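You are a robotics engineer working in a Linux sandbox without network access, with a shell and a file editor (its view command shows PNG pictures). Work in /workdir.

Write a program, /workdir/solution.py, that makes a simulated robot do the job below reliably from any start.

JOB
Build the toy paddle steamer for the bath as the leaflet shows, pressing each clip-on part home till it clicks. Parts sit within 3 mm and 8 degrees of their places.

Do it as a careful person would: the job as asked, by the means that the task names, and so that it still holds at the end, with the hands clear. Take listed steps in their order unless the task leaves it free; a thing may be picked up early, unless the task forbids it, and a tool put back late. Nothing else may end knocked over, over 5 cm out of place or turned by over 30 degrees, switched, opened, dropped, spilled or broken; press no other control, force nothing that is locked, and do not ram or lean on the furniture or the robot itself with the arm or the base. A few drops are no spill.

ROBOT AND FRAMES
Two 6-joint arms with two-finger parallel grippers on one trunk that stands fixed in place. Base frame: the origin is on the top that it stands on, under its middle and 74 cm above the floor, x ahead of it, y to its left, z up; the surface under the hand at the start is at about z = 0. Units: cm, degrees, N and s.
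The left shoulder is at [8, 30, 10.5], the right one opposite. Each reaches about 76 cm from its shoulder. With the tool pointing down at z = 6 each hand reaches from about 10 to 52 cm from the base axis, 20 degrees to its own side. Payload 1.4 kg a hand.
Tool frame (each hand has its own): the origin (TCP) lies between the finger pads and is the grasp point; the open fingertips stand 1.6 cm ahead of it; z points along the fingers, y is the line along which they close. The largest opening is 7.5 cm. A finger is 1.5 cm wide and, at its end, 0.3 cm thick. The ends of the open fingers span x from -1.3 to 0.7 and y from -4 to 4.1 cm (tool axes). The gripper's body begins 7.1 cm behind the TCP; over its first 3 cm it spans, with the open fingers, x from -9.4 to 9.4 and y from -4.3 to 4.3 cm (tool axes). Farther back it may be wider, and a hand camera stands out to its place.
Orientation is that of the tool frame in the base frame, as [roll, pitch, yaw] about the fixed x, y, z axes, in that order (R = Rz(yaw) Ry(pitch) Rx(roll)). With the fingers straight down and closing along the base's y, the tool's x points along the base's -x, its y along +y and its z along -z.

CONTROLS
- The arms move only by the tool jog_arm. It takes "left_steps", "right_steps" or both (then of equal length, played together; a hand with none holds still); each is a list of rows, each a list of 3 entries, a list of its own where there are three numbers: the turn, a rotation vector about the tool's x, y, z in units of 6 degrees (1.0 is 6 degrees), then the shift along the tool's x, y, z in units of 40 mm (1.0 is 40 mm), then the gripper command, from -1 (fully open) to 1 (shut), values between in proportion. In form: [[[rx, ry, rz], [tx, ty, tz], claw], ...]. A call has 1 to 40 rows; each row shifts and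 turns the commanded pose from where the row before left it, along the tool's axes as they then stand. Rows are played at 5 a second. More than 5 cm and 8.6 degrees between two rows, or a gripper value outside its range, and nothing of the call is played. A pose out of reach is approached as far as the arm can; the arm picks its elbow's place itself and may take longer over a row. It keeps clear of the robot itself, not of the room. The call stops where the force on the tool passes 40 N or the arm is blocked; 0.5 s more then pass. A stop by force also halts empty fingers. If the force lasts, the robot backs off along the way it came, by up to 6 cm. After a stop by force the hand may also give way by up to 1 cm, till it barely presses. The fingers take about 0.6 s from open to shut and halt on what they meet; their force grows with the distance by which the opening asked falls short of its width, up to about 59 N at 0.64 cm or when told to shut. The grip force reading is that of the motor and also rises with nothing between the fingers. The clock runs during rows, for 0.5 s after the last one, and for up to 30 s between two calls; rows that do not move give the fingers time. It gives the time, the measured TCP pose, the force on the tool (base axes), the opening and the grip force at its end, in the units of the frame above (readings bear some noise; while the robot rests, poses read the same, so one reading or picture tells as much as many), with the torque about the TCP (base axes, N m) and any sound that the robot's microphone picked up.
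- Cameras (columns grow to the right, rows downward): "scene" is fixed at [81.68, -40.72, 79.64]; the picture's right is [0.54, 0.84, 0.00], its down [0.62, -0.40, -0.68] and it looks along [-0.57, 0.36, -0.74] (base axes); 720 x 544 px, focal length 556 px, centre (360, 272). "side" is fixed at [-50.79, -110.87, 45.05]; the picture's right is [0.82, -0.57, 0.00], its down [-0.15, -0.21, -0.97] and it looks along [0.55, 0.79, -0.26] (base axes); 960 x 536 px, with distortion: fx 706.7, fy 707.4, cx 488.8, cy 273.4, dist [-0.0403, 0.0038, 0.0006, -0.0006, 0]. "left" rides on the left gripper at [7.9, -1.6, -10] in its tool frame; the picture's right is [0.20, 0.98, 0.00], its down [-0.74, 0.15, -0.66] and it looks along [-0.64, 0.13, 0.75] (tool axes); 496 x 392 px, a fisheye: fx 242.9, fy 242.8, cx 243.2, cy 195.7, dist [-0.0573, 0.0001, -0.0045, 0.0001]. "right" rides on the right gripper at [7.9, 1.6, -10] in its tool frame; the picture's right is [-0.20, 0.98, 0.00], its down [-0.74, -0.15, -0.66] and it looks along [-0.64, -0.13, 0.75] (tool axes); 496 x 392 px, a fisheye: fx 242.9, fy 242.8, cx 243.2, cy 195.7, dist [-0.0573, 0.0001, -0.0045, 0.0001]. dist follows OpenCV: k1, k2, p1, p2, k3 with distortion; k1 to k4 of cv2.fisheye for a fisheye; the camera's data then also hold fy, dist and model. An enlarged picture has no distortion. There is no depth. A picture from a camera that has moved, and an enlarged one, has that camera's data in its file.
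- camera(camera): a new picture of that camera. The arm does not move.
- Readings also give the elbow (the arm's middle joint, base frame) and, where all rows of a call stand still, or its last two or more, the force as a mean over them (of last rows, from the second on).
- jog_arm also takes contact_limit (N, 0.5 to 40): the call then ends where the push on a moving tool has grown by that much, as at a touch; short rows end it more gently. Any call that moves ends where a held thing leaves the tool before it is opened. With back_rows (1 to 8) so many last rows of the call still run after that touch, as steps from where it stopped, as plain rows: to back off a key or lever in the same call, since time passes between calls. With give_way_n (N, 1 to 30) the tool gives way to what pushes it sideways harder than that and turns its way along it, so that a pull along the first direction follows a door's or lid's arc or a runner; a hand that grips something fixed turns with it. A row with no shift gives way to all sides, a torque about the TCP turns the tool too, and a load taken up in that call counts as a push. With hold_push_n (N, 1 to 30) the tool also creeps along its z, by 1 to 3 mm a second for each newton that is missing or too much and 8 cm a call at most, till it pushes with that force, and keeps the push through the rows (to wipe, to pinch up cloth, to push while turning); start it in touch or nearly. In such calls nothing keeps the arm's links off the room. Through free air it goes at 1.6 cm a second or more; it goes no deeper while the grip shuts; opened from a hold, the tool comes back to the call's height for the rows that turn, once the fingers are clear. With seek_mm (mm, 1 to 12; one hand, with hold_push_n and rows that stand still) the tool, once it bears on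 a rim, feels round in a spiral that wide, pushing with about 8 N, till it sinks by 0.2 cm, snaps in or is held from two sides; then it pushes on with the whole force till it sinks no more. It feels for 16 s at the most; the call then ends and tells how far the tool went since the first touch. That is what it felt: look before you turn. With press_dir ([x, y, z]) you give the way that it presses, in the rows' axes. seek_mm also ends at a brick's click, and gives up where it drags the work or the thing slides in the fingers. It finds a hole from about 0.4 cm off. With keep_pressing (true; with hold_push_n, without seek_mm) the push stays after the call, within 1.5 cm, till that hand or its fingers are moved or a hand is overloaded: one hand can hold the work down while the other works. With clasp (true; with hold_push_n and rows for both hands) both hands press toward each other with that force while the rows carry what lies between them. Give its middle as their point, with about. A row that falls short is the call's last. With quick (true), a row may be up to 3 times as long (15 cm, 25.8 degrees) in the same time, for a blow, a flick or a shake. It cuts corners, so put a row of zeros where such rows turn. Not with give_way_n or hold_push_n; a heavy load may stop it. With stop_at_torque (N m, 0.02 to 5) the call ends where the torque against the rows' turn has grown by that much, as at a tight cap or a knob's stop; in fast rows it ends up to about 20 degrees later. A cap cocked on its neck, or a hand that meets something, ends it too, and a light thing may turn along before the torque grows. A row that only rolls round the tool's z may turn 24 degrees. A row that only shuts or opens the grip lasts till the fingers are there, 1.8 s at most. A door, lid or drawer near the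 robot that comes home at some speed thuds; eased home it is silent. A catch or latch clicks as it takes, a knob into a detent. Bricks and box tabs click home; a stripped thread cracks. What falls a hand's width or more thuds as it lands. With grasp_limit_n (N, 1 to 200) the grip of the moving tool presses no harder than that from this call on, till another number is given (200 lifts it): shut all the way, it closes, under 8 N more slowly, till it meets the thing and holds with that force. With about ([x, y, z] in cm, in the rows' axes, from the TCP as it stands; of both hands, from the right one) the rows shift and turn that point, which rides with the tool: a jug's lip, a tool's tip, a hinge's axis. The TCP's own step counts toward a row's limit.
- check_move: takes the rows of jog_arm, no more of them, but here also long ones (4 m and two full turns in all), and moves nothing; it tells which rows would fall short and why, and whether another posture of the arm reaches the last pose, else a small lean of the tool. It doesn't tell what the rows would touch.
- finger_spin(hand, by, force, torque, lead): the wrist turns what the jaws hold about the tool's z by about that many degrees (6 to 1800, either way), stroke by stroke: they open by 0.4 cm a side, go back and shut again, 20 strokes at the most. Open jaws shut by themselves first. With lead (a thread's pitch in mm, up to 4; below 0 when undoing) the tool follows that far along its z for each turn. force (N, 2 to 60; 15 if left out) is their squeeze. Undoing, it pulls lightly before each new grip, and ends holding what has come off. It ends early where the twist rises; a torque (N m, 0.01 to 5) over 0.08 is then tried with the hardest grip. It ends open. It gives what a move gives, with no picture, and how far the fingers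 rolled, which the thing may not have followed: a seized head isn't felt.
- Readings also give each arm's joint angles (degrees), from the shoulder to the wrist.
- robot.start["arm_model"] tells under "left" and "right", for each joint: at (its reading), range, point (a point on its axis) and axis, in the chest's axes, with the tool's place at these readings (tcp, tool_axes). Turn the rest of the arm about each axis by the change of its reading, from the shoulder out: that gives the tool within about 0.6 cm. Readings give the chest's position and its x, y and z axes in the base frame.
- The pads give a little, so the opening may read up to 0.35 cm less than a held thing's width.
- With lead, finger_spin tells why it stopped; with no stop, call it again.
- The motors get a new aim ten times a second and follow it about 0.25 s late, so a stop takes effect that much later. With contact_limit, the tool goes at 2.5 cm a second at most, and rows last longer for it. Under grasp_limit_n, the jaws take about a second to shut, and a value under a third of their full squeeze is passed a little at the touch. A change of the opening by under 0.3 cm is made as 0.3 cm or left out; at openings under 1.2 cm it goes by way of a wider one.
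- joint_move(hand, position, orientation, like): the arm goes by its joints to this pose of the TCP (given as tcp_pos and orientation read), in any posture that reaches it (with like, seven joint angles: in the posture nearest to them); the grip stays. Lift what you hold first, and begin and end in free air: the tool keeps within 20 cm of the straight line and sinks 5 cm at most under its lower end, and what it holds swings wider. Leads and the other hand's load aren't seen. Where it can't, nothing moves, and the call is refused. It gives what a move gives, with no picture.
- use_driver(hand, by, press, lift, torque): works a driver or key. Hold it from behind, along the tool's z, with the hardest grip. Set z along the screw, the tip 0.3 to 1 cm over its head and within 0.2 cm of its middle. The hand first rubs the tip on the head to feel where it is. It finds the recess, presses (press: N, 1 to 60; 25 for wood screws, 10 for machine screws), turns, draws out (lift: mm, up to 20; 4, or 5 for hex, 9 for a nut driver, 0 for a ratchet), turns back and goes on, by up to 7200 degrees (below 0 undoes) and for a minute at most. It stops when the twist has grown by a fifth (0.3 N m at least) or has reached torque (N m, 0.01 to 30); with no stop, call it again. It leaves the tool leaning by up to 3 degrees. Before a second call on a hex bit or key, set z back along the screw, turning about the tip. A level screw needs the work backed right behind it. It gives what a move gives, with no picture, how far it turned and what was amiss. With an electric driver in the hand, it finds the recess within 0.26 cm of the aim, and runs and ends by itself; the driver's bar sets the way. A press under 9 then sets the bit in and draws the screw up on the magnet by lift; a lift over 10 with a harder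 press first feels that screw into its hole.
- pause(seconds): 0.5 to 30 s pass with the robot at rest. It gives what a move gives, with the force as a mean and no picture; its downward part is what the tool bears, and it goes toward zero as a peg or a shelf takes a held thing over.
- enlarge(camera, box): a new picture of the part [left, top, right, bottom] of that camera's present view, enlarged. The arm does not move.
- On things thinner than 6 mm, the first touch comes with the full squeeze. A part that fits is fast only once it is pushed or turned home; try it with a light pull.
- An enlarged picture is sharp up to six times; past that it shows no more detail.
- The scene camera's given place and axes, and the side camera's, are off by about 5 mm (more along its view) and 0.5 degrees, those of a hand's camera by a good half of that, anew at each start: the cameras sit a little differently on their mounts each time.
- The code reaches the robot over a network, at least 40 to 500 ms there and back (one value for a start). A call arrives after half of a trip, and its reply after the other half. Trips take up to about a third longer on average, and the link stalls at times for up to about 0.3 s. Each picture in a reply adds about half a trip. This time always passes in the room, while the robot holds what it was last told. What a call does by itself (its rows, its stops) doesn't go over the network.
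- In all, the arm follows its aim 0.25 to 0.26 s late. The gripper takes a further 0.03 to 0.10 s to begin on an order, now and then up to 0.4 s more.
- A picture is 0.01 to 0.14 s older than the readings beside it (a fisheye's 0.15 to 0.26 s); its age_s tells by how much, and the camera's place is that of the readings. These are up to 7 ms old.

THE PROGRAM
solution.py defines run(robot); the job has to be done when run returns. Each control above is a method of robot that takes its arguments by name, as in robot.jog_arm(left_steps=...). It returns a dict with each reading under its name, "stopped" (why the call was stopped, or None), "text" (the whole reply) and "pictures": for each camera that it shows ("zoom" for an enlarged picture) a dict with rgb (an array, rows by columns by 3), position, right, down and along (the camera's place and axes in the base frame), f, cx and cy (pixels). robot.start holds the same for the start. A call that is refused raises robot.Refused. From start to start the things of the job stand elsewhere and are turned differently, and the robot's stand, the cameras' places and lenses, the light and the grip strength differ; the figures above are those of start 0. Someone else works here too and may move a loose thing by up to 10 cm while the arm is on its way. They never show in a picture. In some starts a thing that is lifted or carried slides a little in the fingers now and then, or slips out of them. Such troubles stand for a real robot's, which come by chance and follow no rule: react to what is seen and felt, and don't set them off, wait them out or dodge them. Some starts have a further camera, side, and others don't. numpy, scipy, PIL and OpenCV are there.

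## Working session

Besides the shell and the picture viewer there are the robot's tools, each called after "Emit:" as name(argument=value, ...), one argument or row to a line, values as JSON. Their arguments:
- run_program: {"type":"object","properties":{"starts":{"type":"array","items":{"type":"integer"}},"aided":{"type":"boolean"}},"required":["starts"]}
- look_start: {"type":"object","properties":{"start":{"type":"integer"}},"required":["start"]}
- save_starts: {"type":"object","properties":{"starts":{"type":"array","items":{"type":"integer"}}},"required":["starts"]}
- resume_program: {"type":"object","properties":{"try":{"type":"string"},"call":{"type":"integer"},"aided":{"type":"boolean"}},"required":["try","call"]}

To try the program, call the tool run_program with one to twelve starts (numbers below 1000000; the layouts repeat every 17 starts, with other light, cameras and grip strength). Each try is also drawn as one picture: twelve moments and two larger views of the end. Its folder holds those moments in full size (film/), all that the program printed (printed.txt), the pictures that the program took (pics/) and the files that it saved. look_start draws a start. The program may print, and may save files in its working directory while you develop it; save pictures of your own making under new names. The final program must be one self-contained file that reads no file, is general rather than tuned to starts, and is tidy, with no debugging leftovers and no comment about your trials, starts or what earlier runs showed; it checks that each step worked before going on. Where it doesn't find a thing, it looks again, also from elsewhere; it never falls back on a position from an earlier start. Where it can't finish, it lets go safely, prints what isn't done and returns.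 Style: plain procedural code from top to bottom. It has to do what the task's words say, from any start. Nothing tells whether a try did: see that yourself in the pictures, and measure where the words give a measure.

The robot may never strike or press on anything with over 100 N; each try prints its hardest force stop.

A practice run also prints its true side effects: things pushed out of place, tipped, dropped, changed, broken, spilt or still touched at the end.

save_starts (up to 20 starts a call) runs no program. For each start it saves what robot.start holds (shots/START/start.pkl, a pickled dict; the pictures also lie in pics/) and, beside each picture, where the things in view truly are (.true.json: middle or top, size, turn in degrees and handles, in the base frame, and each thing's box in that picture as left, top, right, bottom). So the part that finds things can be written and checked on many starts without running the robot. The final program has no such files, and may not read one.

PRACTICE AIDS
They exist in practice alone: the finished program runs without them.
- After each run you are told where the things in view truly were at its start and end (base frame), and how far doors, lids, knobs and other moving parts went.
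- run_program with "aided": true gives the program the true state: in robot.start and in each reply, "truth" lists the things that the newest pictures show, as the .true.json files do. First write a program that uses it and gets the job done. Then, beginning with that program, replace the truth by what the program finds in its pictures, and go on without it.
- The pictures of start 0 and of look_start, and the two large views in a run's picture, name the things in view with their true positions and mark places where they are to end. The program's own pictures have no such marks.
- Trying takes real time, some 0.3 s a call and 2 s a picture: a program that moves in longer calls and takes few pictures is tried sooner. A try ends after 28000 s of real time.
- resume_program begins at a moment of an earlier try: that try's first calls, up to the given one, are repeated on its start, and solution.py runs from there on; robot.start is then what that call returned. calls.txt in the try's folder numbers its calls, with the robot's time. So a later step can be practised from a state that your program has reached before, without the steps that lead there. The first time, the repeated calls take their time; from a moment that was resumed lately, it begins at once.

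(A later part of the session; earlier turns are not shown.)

View /workdir/v/s.jpg

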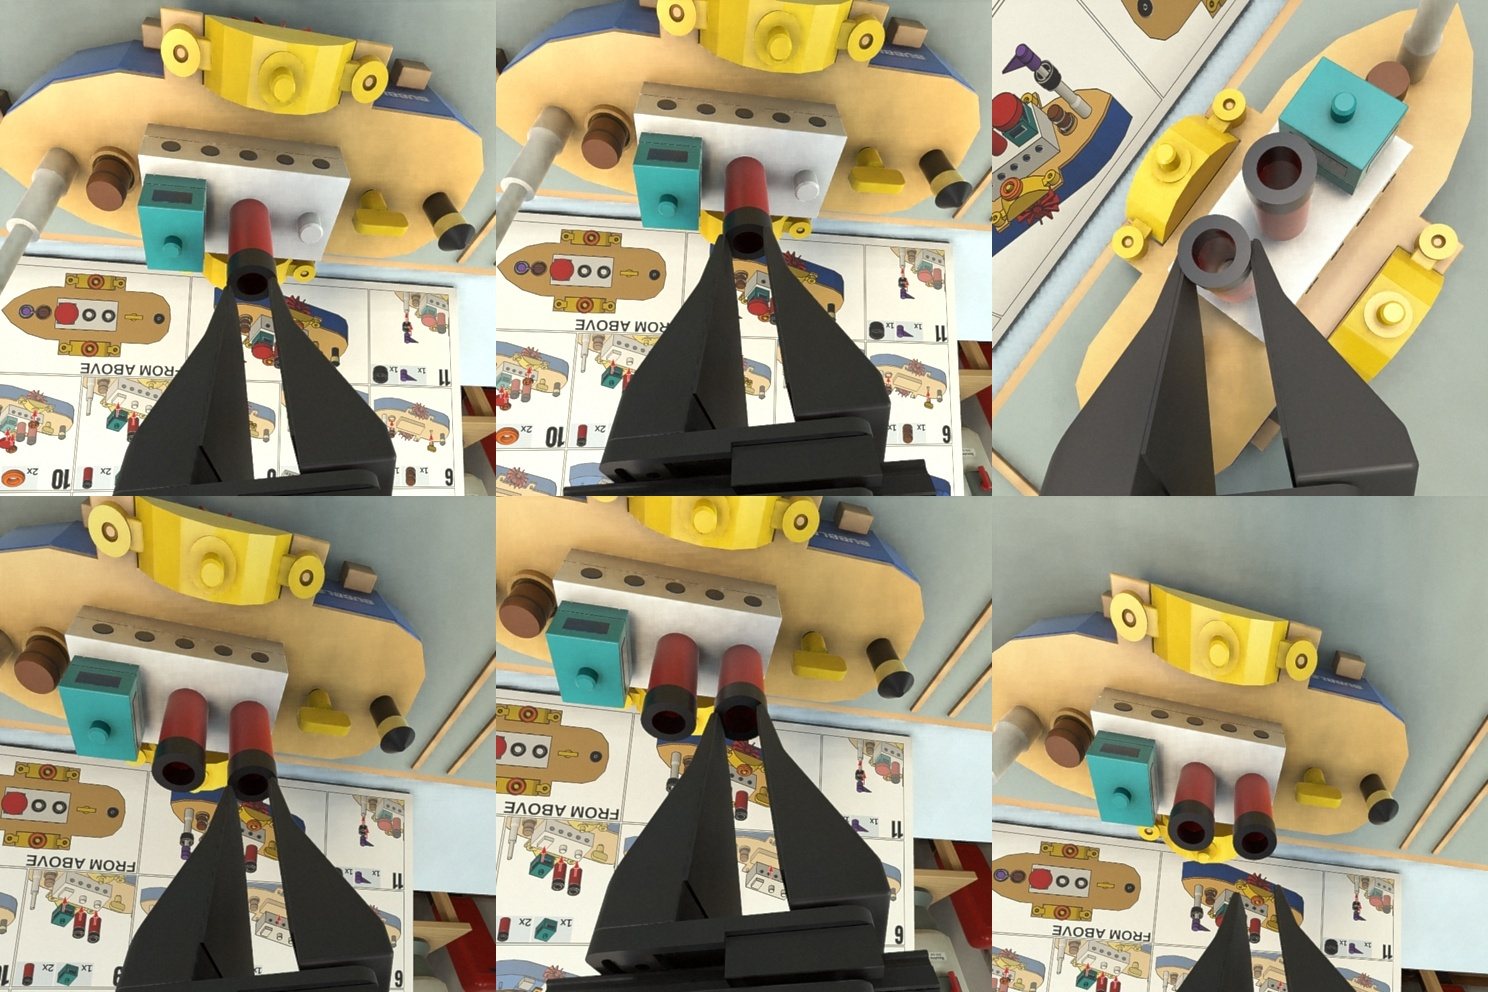

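```bash
cd /workdir && wc -l p/*.py && cat p/65_hold.py
```

```text
    95 p/00_head.py
   108 p/10_mesh.py
   160 p/20_shapes.py
    29 p/25_parts.py
   202 p/30_fit.py
   200 p/35_search.py
   163 p/40_arm.py
   173 p/45_room.py
   168 p/50_look.py
   301 p/55_survey.py
   192 p/60_grasp.py
   128 p/63_close.py
   366 p/65_hold.py
    92 p/80_job.py
    66 p/85_dev.py
    26 p/90_run.py
  2469 total
# ---------------------------------------------------------------- taking a part and setting it down

# The joints' stiffness in N cm for each radian, and turns that take up the play of those that a descent leaves alone.
STIFFNESS = np.array([28000, 28000, 25000, 930, 930, 930])
PLAY = np.array([0.7, 0, 0, 0, -1.3, 1.3])


def come_down(arm, goal, opening=None):
    """Brings the tool down onto a pose nearby with the play of each joint taken up the same way every time."""
    q = posture(arm, goal) + arm["lag"]
    high = raised(arm, q, RUN_UP)
    jog(arm, [high + PLAY, high + PLAY, high, *np.linspace(high, q, 5)[1:]], opening, cm=1.5, degrees=4)
    arm["lag"] += (arm["aim"] - arm["q"] - arm["lag"]) * (0.6 if arm["lag"].any() else 1)


def bear(arm, goal, point=None, force=0, cm=0.3):
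    """Commands the tool to a pose, and beyond it so far that it bears down on a point with this force."""
    q = posture(arm, goal)
    give = np.degrees(jacobian(arm, point, q).T @ (-force * UP) / STIFFNESS) if force else 0
    return jog(arm, [q + arm["lag"] + give], cm=cm, degrees=5 * cm, rest=0)


def feel_down(arm, goal, lowest, step=0.3):
    """Lowers the tool toward a pose, to this height above it at most. Tells whether it came to bear on something."""
    free, height = [min(arm["force"][2], 3), 1], tool(arm)[2, 3] - goal[2, 3]
    while height > lowest + 0.02:
        height = max(height - step, lowest)
        arrived = bear(arm, shift(0, 0, height) @ goal)
        off = tool(arm)[:3, 3] - goal[:3, 3]
        note("      down %.2f" % height, off, arm["force"])  #DEV
        if not arrived or arm["force"][2] > np.mean(free) + 3 or off[2] > height + 0.45:
            return True
        free.append(arm["force"][2])
    return False


def rise_by(arm, height):
    """Lifts the tool straight up."""
    steps = int(np.ceil(height / 1.5))
    return jog(arm, [raised(arm, arm["aim"], height * (k + 1) / steps) for k in range(steps)], cm=1.5, rest=0)


def clear_height(kind, T, hand):
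    """How far the hand has to rise from its pose till the fingertips are above the part."""
    return np.clip(apply(T, SHAPES[kind]["V"])[:, 2].max() - apply(hand, HAND[:8, :3])[:, 2].min(), 0.6, 5) + 0.4


def roomy(field, hand, width, least):
    """An opening that leaves room round a part of this width: generous, unless the fingers would then touch something."""
    openings = np.minimum(width + np.linspace(2.2, least, 5), WIDEST)
    gaps = hand_clearance(field, np.array([hand] * 5), openings)
    return openings[np.argmax(np.minimum(gaps, 0.5) + 0.25 * (openings - width))]


def distrust(move):
    """Makes the grasps like this move's dearer."""
    part, G = move["part"], grasps(move["part"]["kind"])[0]
    like = np.exp(((G[:, :3, :3] * move["grasp"][:3, :3]).sum((1, 2)) - 3) / 0.1)
    part["failed"] = part["failed"] + np.outer([2 if arm is move["arm"] else 1 for arm in move["arms"]], like)


def take(world, move):
    """Picks a part up as planned. Tells whether it is in the hand; if not, its pose is renewed or forgotten."""
    part, arm, width = move["part"], move["arm"], move["width"]
    kind, planned, goal = part["kind"], part["T"], move["start"] @ move["grasp"]
    over = clear_height(kind, planned, goal)
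    make_way(world, arm)
    travel(world, arm, raised(arm, posture(arm, goal), over + 2.0), width + 2.5)
    arm["lag"] = np.zeros(6)
    look_round(world, arm, middle_of(kind, planned), part)
    field = room(world, part)
    for k in range(4):
        seen = look_at(world, arm, part, 0.3 if k else 0.8)
        if part["T"] is None or not alike(kind, part["T"], planned, 1.0, 10):
            return False
        goal = nearest_twin(kind, part["T"], move["start"]) @ move["grasp"]
        opening = roomy(field, goal, width, ROOM_TO_TAKE)
        gap = hand_clearance(field, goal[None], np.array([opening]))[0]
        above = tool(arm, raised(arm, posture(arm, goal), over))
        note("   off", difference(tool(arm), above, np.zeros(3))[3:], "gap %.2f" % gap, "spare %.1f" % (opening - width), seen)  #DEV
        if gap < -0.2 or leeway(posture(arm, goal)) < -0.5:
            distrust(move)
            return False
        if k == 3 or k and norm(difference(tool(arm), above, np.zeros(3))[3:5]) < 0.1 + 0.08 * (opening - width):
            break
        come_down(arm, above, opening)
    if over > 1.2:
        jog(arm, [raised(arm, posture(arm, goal), h) + arm["lag"] for h in np.linspace(over, 0.8, 4)[1:]], cm=0.6, rest=0)
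    if feel_down(arm, goal, 0, 0.45) and tool(arm)[2, 3] > goal[2, 3] + 0.55:
        note("BLOCKED on the way down")  #DEV
        rise_by(arm, over + 1)
        distrust(move)
        return False
    if tool(arm)[2, 3] > goal[2, 3] + 0.1 and arm["force"][2] < 4:
        bear(arm, shift(0, 0, goal[2, 3] - tool(arm)[2, 3]) @ goal)
    note("at grasp", difference(tool(arm), goal, np.zeros(3))[3:], arm["force"])  #DEV
    before = inv(tool(arm)) @ goal @ inv(move["grasp"])
    jog(arm, [], width - 0.25, rest=2)
    jog(arm, [], 0, rest=2)
    note("closed", "gap %.2f width %.2f" % (arm["gap"], width), arm["reply"][arm["hand"] + "_gripper_force"], arm["force"])  #DEV
    part.update(T=None, grip=before, bite=move["grasp"])
    arm["held"] = part
    if abs(arm["gap"] - width) < 0.5:
        rise_by(arm, 2.5)
        if not still_held(world, arm, width):
            distrust(move)
            return False
        note("grip off plan", np.degrees(difference(part["grip"], inv(move["grasp"]), SHAPES[kind]["middle"])[:3]), difference(part["grip"], inv(move["grasp"]), SHAPES[kind]["middle"])[3:])  #DEV
        return True
    let_go(world, arm, max(arm["gap"], width))
    distrust(move)
    return False


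def still_held(world, arm, width):
    """Looks at what the hand holds. Tells whether it is there; a part that has dropped out is forgotten."""
    part = arm["held"]
    if look_in_hand(world, arm) or arm["gap"] > 0.4 * width:
        return True
    arm["held"] = None
    lose(part, tool(arm) @ part.pop("grip"))
    return False


def let_go(world, arm, width):
    """Opens the fingers and lifts them off the part."""
    part, field = arm["held"], room(world)
    part["T"], arm["held"] = tool(arm) @ part.pop("grip"), None
    jog(arm, [], roomy(field, tool(arm), width, ROOM_TO_LEAVE), rest=3)
    rise_by(arm, clear_height(part["kind"], part["T"], tool(arm)) + 0.8)


def holding(arm, end, height=0):
    """The tool's pose at which the held part is this high above the pose end."""
    return shift(0, 0, height) @ end @ inv(arm["held"]["grip"])


def held_off(arm, end):
    """The turn and the shift by which the held part lies off the pose end."""
    return difference(tool(arm) @ arm["held"]["grip"], end, np.zeros(3))


def suited(world, move):
    """The twin of the move's end that suits the grip as it really is, and whether the hand has room there."""
    arm, step, kind = move["arm"], move["step"], move["part"]["kind"]
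    ends = move["end"] @ twins(kind)
    if kind in ROUND or kind == "shaft":
        spins = [pose(rot(np.radians(a) * np.eye(3)[1 if kind == "shaft" else 2])) for a in range(-14, 15, 2)]
        ends = (ends[:, None] @ np.array(spins)).reshape(-1, 4, 4)
    tools, field = ends @ inv(arm["held"]["grip"]), room(world)
    openings = np.full(len(ends), move["width"] + ROOM_TO_LEAVE)
    planned = (move["end"] @ move["grasp"])[:3, :3]
    turn = np.sqrt(np.maximum(3 - (tools[:, :3, :3] * planned).sum((1, 2)), 0))
    gap = np.minimum(hand_clearance(field, tools, openings), 0.3)
    free = np.minimum(leeway(posture(arm, tools)), leeway(posture(arm, shift(0, 0, step["entry"] + HOVER if step else 1) @ tools)))
    k = np.argmin(turn - 3 * gap - 0.15 * np.minimum(free, 3) + 9 * ((gap < -0.15) | (free < -0.5)))
    note("   suited turn %.2f gap %.2f free %.1f" % (turn[k], gap[k], free[k]))  #DEV
    return ends[k], gap[k] > -0.15 and free[k] > -0.5


def set_down(world, move, end):
    """Sets the held part down on the table or board, at the pose end."""
    arm, part = move["arm"], move["part"]
    travel(world, arm, raised(arm, posture(arm, holding(arm, end)), 2.8))
    look_round(world, arm, end[:3, 3], part)
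    if still_held(world, arm, move["width"]):
        arm["lag"], end = np.zeros(6), suited(world, dict(move, end=end, step=None))[0]
        come_down(arm, holding(arm, end, 1.0))
        if feel_down(arm, holding(arm, end), -1.2, 0.25):
            bear(arm, shift(0, 0, -0.1) @ tool(arm))
        let_go(world, arm, move["width"])
        look_at(world, arm, part, 0.5)


# ---------------------------------------------------------------- putting a part on the boat

def base_of(world, step):
    """The seated part that takes the step's part."""
    seat = seat_of(world, step)[:3, 3]
    return min((part for part in world["parts"] if part["seated"] and part["kind"] == step["onto"]),
               key=lambda part: norm(part["T"][:3, 3] - seat))


def seek(arm):
    """Lets the tool feel round for the hole on whose rim it bears."""
    down = (inv(chain(arm["q"])[6]) @ chain(posture(arm, shift(0, 0, -0.3) @ tool(arm)))[6])[:3, 3]
    before = tool(arm)  #DEV
    jog(arm, [], rest=3, hold_push_n=9, seek_mm=4, press_dir=unit(down).tolist())
    note("   SEEK", (tool(arm) - before)[:3, 3], arm["force"], "tool z", tool(arm)[:3, 2])  #DEV
    arm["aim"] = arm["q"] + arm["lag"]


def next_aim(misses):
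    """The offset from a seat that is likeliest to go in, after these offsets didn't."""
    grid = np.stack(np.meshgrid(*[np.linspace(-0.5, 0.5, 41)] * 2), -1).reshape(-1, 2)
    odds = np.exp(-0.5 * (norm(grid) / 0.17) ** 2)
    for miss in misses:
        odds *= 1 - 0.6 * np.exp(-0.5 * (norm(grid - miss) / 0.1) ** 2)
    return grid[odds.argmax()]


def line_up(world, arm, step, end, aim):
    """Hovers the held part over the pose end, offset by aim. Gives the end as it is seen."""
    kind, entry, seen = step["kind"], step["entry"], end
    point, reach = end[:3, 3] + entry * UP, 0 if kind in ROUND else 0.5 * SHAPES[kind]["radius"]
    for k in range(6):
        come_down(arm, holding(arm, shift(*aim) @ seen, entry + HOVER + 0.4 * (not arm["lag"].any())))
        seen = look_at_boat(world, arm, base_of(world, step), point, max(8, SHAPES[kind]["radius"] + 4)) @ end
        off = held_off(arm, shift(*aim) @ seen)
        note("   align", np.degrees(off[:3]), off[3:] - (entry + HOVER) * UP, arm["force"], arm["lag"])  #DEV
        if norm(off[3:5]) + reach * abs(off[2]) < 0.07 + 0.015 * k and off[5] > entry - 0.1:
            break
    return seen


def fit_on(world, move, end):
    """Feeds the held part onto its pin or into its socket, presses it down and lets go. Tells whether it went on."""
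    arm, part, step = move["arm"], move["part"], move["step"]
    entry, base, radius = step["entry"], base_of(world, step), max(8, SHAPES[part["kind"]]["radius"] + 4)
    travel(world, arm, raised(arm, posture(arm, holding(arm, end)), entry + HOVER + RUN_UP + 0.5))
    look_at_boat(world, arm, base, end[:3, 3], 20)
    arm["lag"], bias, misses = np.zeros(6), np.zeros(3), []
    for _ in range(6):
        if not still_held(world, arm, move["width"]):
            return False
        end, fits = suited(world, dict(move, end=end))
        if not fits:
            break
        aim = bias + np.r_[next_aim([miss - bias[:2] for miss in misses]), 0]
        seen = shift(*aim) @ line_up(world, arm, step, end, aim)
        if entry > 1.5:
            feel_down(arm, holding(arm, seen), entry - 0.9) or feel_down(arm, holding(arm, seen), -0.8, 0.4)
        else:
            feel_down(arm, holding(arm, seen), -0.8)
        off = held_off(arm, look_at_boat(world, arm, base, end[:3, 3], radius, True) @ end)
        note("   touch", np.degrees(off[:3]), off[3:], "entry", entry, "aim", aim, arm["force"])  #DEV
        if misses and off[5] - bias[2] > max(0.55 * entry, entry - 0.35):
            seek(arm)
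            off = held_off(arm, look_at_boat(world, arm, base, end[:3, 3], radius, True) @ end)
            note("   sought", np.degrees(off[:3]), off[3:], arm["force"])  #DEV
            seen[:2, 3] -= held_off(arm, seen)[3:5] * -1
        if off[5] - bias[2] < max(0.55 * entry, entry - 0.35):
            for force in (6, 10, 14) if move["last"] else (4,):
                seen[2, 3] = end[2, 3] + min(off[5], 0.3)
                bear(arm, holding(arm, seen), seen[:3, 3], force)
                note("      press", force, held_off(arm, seen)[3:], arm["force"])  #DEV
            off = held_off(arm, look_at_boat(world, arm, base, end[:3, 3], radius, True) @ end)
            note("   pressed", np.degrees(off[:3]), off[3:])  #DEV
            if off[5] - bias[2] < 0.4:
                seen[2, 3] = end[2, 3] + off[5]
                bear(arm, holding(arm, seen))
                let_go(world, arm, move["width"])
                part["T"] = end
                return True
        elif abs(off[5] - entry) < 0.5:
            sight = end[:3, 3] + entry * UP - camera(arm)[:3, 3]
            bias += 0.6 * ((off[5] - entry) * sight / min(sight[2], -0.4 * norm(sight)) - bias)
        misses.append(off[3:5])
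        note("MISS", part["kind"], len(misses), "bias", bias)  #DEV
        bear(arm, holding(arm, seen, entry + HOVER + 0.5), cm=0.6)
    put_back(world, move)
    return False


def put_back(world, move):
    """Sets the held part down on a free spot, in a pose that the hand can give it."""
    arm, kind, field = move["arm"], move["part"]["kind"], room(world)
    ends = np.array([pose(rz(a), spot) @ rest @ twin for spot in free_spots(world, field, kind, None)
                     for rest in rests(kind) for a in range(0, 360, 30) for twin in twins(kind)[::1 + (kind in ROUND)]]
                    + [move["start"]])
    prices = hand_prices(arm, field, ends @ inv(arm["held"]["grip"]), np.full(len(ends), move["width"] + ROOM_TO_LEAVE), 2)
    prices[-1] = min(prices[-1], 99)
    note("PUT BACK", kind, prices.min())  #DEV
    distrust(move)
    set_down(world, move, ends[prices.argmin()])


def is_on(world, arm, part, seat):
    """Tells whether the part is seen on its seat; if not, its pose is renewed or forgotten."""
    kind, shape, others = part["kind"], SHAPES[part["kind"]], jaws(arm) + bodies(world, part)
    point = middle_of(kind, seat)
    locate(world, arm, hand_view(arm, point, max(9, shape["radius"] + 4)), boat_marks(world, part), point)
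    view = hand_view(arm, point, shape["radius"] + 1.5)
    keep("on_" + kind, view, others, kind=kind, expected=seat, tool=tool(arm))  #DEV
    free = refit(view, kind, seat, spread(4, 0.3), 0.4, others)
    near = max((fit([view], [(shape, HERE)], T, spread((1, 1, 15), (0.02, 0.02, 0.1)), 0.2, others, np.zeros(3), seat, 500)
                for T in [seat] + ([free["T"]] if free else [])), key=lambda r: r["support"])
    off, colour = difference(nearest_twin(kind, near["T"], seat), seat, np.zeros(3)), colour_match(view, shape, near["T"], others)[0]
    note("IS ON?", kind, "%.2f free %.2f colour %.2f" % (near["support"], free["support"] if free else 0, colour), np.degrees(off[:3]), off[3:])  #DEV
    plain = near["support"] > free["support"] - 0.12 if free else near["support"] + colour > 0.8
    if plain and norm(off[3:5]) < 0.3 and abs(off[5]) < 0.4 and np.degrees(norm(off[:3])) < 7:
        return True
    if free:
        part.update(T=free["T"], seated=False)
    else:
        lose(part, seat)
    return False


def carry(world, move):
    """Makes one planned move of a part, which is marked as seated if that brought it home."""
    part, arm = move["part"], move["arm"]
    part["moves"] += 1
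    if not take(world, move):
        return
    end, fits = suited(world, move)
    if not fits:
        put_back(world, move)
    elif not move["step"]:
        set_down(world, move, end)
    elif fit_on(world, move, end):
        part["seated"] = is_on(world, arm, part, part["T"]) and move["last"]
    if part["T"] is not None and not alike(part["kind"], part["T"], move["start"], 2, 20):
        part["failed"] = 0


# ---------------------------------------------------------------- pressing a part home with the fingertips

# Where a part is pressed from above, and the opening of the fingers for it.
PRESS = dict(motor=((0, 0, 3.2), 1.4), ballast=((0, 0, 2.39), 0), shaft=((0, 0, 0.85), 0), deck=((0.4, 0, 1.56), 0),
             mast=((0, 0, 9.19), 0), lantern=((0, 0, 3.9), 0), barrel=((0, 0, 2.59), 0), knob=((0, 0, 2.8), 0),
             cabin=((1.2, 0, 2.98), 0), guard=((0, 0, 2.98), 0), wheelhouse=((0, 0, 2.99), 0), funnel=((0, 0, 4.6), 1.45),
             ring=((0, 0, 0.79), 1.5), roof=((0, 0, 1.5), 0), basket=((0, 0, 1.5), 1.75), flag=((0, 0, 2.0), 0))
TIP = np.array([-0.05, 0, FINGER[0, 0]])


def press_home(world, part, choice=0):
    """Presses on a seated part ever harder, till it clicks. Tells whether it did."""
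    local, opening = PRESS[part["kind"]]
    point, field, options = apply(part["T"], local), room(world, part), []
    for arm in world["arms"].values():
        outward = np.degrees(np.arctan2(*(point - arm["shoulder"][:3, 3])[1::-1]))
        turns = [rz(outward) @ ry(90 - lean) @ rz(sway) @ rx(roll) @ TOOL[:3, :3]
                 for lean in range(0, 45, 4) for sway in (-10, 0, 10) for roll in range(-105, 106, 15)]
        tools = np.array([pose(R, point - R @ TIP) for R in turns])
        prices = (hand_prices(arm, field, tools, np.full(len(tools), opening), 2) + 2 * seating_prices(arm, tools, point)
                  + (3 + 20 * opening) * tools[:, 2, 1] ** 2)
        options += [(prices[k], arm, tools[k]) for k in np.argsort(prices)[:12:4] if prices[k] < np.inf]
    if not options:
        return False
    price, arm, goal = sorted(options, key=lambda option: option[0])[choice % len(options)]
    note("press plan", part["kind"], arm["hand"], price, "tool z", goal[:3, 2], posture(arm, goal))  #DEV
    make_way(world, arm)
    travel(world, arm, raised(arm, posture(arm, goal), 2.5), opening)
    arm["lag"], clicks = np.zeros(6), world["clicks"]
    seen = look_at_boat(world, arm, part, point, 20)
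    for k in range(4):
        come_down(arm, shift(0, 0, 0.7) @ seen @ goal)
        seen = look_at_boat(world, arm, part, point, 8)
        note("   align", (tool(arm) - seen @ goal)[:3, 3])  #DEV
        if norm((tool(arm) - seen @ goal)[:2, 3]) < 0.1 + 0.02 * k:
            break
    goal = shift(*apply(seen, point) - point) @ goal
    feel_down(arm, goal, -0.7)
    goal[2, 3] = tool(arm)[2, 3]
    for force in (8, 14, 20, 26, 31, 35):
        if world["clicks"] > clicks or not bear(arm, goal, apply(goal, TIP), force):
            break
        note("      press", force, (tool(arm) - goal)[:3, 3], arm["force"])  #DEV
    note("   pressed", (tool(arm) - look_at_boat(world, arm, part, point, 8, True) @ goal)[:3, 3])  #DEV
    bear(arm, shift(0, 0, 0.3) @ goal, cm=0.5)
    rise_by(arm, 2.5)
    is_on(world, arm, part, part["T"]); part["seated"] = part["T"] is not None  #DEV
    return world["clicks"] > clicks
```

```bash
cd /workdir && cat p/80_job.py p/85_dev.py p/90_run.py
```

```text
# ---------------------------------------------------------------- the job

def last_step(part):
    return [step for step in LEAFLET if step["kind"] == part["kind"]][-1]


def save_from_the_boat(world, step):
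    """Moves the later parts aside that the growing boat would make hard to take."""
    for part in loose_parts(world):
        x, y, _ = apply(inv(world["boat"]), middle_of(part["kind"], part["T"]))
        if part["kind"] != step["kind"] and abs(x) < 18 and -12 < y and part["moves"] < 3:
            later = take_price(world, part, room(world, part, last_step(part)))
            if later > 3 and later > take_price(world, part, room(world, part)) + 1.2:
                move = plan_move(world, part, last_step(part), True)
                if move:
                    carry(world, move)


def clear_the_way(world, part, step, price):
    """Moves a loose part aside that keeps this one from being put on for less than the price. Tells if there was one."""
    ends = middle_of(part["kind"], part["T"]), seat_of(world, step)[:3, 3]
    near = [(norm(ends - middle_of(p["kind"], p["T"])).min() - SHAPES[p["kind"]]["radius"], p)
            for p in loose_parts(world) if p is not part and p["moves"] < 3]
    near = [p for distance, p in sorted(near, key=lambda pair: pair[0])[:5] if distance < 13]
    for gone in [[p] for p in near] + [near]:
        rest = dict(world, parts=[p for p in world["parts"] if not any(p is other for other in gone)])
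        freed = plan_move(rest, part, step)
        for other in gone if freed and freed["price"] < price else ():
            move = plan_move(world, other, last_step(other), True)
            if move:
                carry(world, move)
                return True
    return False


def find_again(world, part):
    """Looks for a part whose place isn't known: round its last place first, then everywhere."""
    kind = part["kind"]
    note("FIND", kind, part["last"])  #DEV
    for choice in range(2 * (part["last"] is not None)):
        if part["T"] is None:
            point = np.r_[part["last"][:2], min(part["last"][2], room(world)["layers"][cells(CORNER, CELLS, part["last"])][0] + 1)]
            arm = view_from_above(world, point, 6, choice)
            score, _, T = identify(world, arm, [kind], point, 2.5, True)
            if score > GOOD:
                part["T"] = T
            else:
                scan(world, arm, True)
                follow_leads(world)
    for lookouts in (LOOKOUTS, MORE_LOOKOUTS):
        for arm in world["arms"].values():
            if part["T"] is None:
                survey(world, arm, lookouts, True)
                follow_leads(world)


def inspect(world, part, choice):
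    """Renews the poses of a part and its neighbours from a clear view."""
    point = middle_of(part["kind"], part["T"])
    arm = view_from_above(world, point, SHAPES[part["kind"]]["radius"], choice)
    look_round(world, arm, point, part)
    look_at(world, arm, part, 0.8)


def do_step(world, step):
    """Gets a part of the step's kind onto its seat. Gives that part, or nothing."""
    looks = searches = 0
    for _ in range(8):
        for part in missing(world):
            if part["last"] is not None or part["kind"] == step["kind"] and searches < 2:
                searches += part["kind"] == step["kind"]
                find_again(world, part)
                part["last"] = None
        parts = [part for part in loose_parts(world) if part["kind"] == step["kind"]]
        if not parts and searches >= 2:
            return None
        moves = [move for move in (plan_move(world, part, step) for part in parts) if move]
        move = min(moves, key=lambda m: m["price"], default=None)
        price = move["price"] if move else np.inf
        if price > 11 and any(clear_the_way(world, part, step, min(price - 3, 30)) for part in parts):
            continue
        if move:
            carry(world, move)
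            if move["part"]["seated"]:
                return move["part"]
        elif parts and looks < 3:
            note("NO PLAN", step["kind"])  #DEV
            inspect(world, parts[looks % len(parts)], looks)
            looks += 1
        elif parts:
            return None
    return None
import pickle
np.set_printoptions(precision=2, suppress=True, linewidth=200)
DEV = dict(n=0, world=None, t0=time.time(), show=True)


def note(*a):
    w = DEV["world"]
    t = max(arm["reply"]["time_s"] for arm in w["arms"].values()) if w else 0
    with open("log.txt", "a") as f:
        print("%6.1f #%d c%.0f" % (t, DEV.get("call", 0), time.process_time()), *["%.2f" % x if isinstance(x, float) else x for x in a], file=f)


def show(tag, view, bodies, others=()):
    if not DEV["show"]:
        return
    im = np.clip(view["image"] @ np.linalg.inv(OPPONENT).T, 0, 255).astype(np.uint8)
    if len(bodies):
        p = edge_points(view, bodies, others, 400)
        if len(p["uv"]):
            w, s = edge_peaks(view, p, 3)
            for uv, ok in zip(p["uv"] + .5, (s * np.exp(-.5 * (w / .8) ** 2)).sum(1) > .1):
                cv2.rectangle(im, (int(uv[0]), int(uv[1])), (int(uv[0]) + 1, int(uv[1]) + 1), (0, 255, 0) if ok else (255, 0, 255), -1)
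    DEV["n"] += 1
    os.makedirs("d", exist_ok=True)
    cv2.imwrite("d/%03d_%s.jpg" % (DEV["n"], tag), im[:, :, ::-1], [cv2.IMWRITE_JPEG_QUALITY, 85])
    note("   pic", DEV["n"], tag)


def keep(tag, view, others=(), **data):
    names = {id(s): k for k, s in SHAPES.items()}; names.update({id(FINGERS[1]): 1, id(FINGERS[-1]): -1, id(PALM): "palm"})
    os.makedirs("k", exist_ok=True); DEV["k"] = DEV.get("k", 0) + 1
    pickle.dump(dict(data, png=cv2.imencode(".png", DEV["rgb"])[1], view={k: v for k, v in view.items() if k != "image"}, call=DEV.get("call"),
                     others=[(names[id(s)], T) for s, T in others]), open("k/%03d_%s.pkl" % (DEV["k"], tag), "wb"))


def save(world, name="world.pkl"):
    robot = world["robot"]; world["call"] = DEV.get("call", 0); note("saved", name, "call", world["call"])
    for a in list(world["arms"].values()) + [world]: a["robot"] = None
    pickle.dump(world, open(name, "wb"))
    for a in list(world["arms"].values()) + [world]: a["robot"] = robot


def restore(robot, path):
    world = DEV["world"] = pickle.load(open(path, "rb"))
    world["robot"] = robot; robot.n = world.get("call", 0); world.setdefault("clicks", 0)
    for a in world["arms"].values(): a["robot"] = robot; a["world"] = world
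    for p in world["parts"]: p.setdefault("moves", 0); p.setdefault("last", None); p["failed"] = 0
    return world


class Spy:
    """Logs what is unusual in the replies and keeps the truth."""
    KNOWN = ("tcp_pos", "orientation", "wrist_", "finger_gap", "gripper_force", "joint", "elbow", "chest", "time_s", "of its own", "mean force", "stops so far")

    def __init__(self, robot):
        self.robot, self.start, self.Refused, self.n = robot, robot.start, robot.Refused, 0

    def __getattr__(self, name):
        def call(**k):
            r = getattr(self.robot, name)(**k)
            self.n += 1; DEV["call"] = self.n
            if "truth" in r: DEV["truth"] = r["truth"]
            odd = [l[:230] for l in r["text"].splitlines() if l.strip() and not l.startswith(("truth", "picture", "left_", "right_", "chest", "time_s", "stops so far")) and not any(x in l for x in ("of its own", "mean force")) and name != "check_move"]
            if odd: note("ODD", name, self.n, odd)
            return r
        return call
def run(robot):
    world = {}
    DEV["world"] = world; world["arms"] = {"left": dict(reply=robot.start)}  #DEV
    if RESUME: world = restore(robot, RESUME[0])  #DEV
    if not RESUME and not set_up(robot, world):
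        return
    for k, step in enumerate(LEAFLET):
        if RESUME and not RESUME[1] <= k < RESUME[2]: continue  #DEV
        save(world, "w%02d.pkl" % k)  #DEV
        note("STEP", k, step["kind"])  #DEV
        if not any(part["seated"] and part["kind"] == step["onto"] for part in world["parts"]):
            continue
        if step["kind"] in ("motor", "cabin", "guard"):
            save_from_the_boat(world, step)
        clicks = world["clicks"]
        try: part = do_step(world, step)
        except Exception:
            import traceback; note(traceback.format_exc()); print("CRASH in step", k); return
        note("RESULT", step["kind"], bool(part), "clicks", world["clicks"] - clicks)  #DEV
        if part and world["clicks"] == clicks and k > 2:
            note("PRESS RESULT", step["kind"], press_home(world, part))
        if not part:
            print("not done", step["kind"])
    save(world, "w19.pkl")  #DEV
    for arm in world["arms"].values():
        travel(world, arm, own_side(arm, PARK))
```

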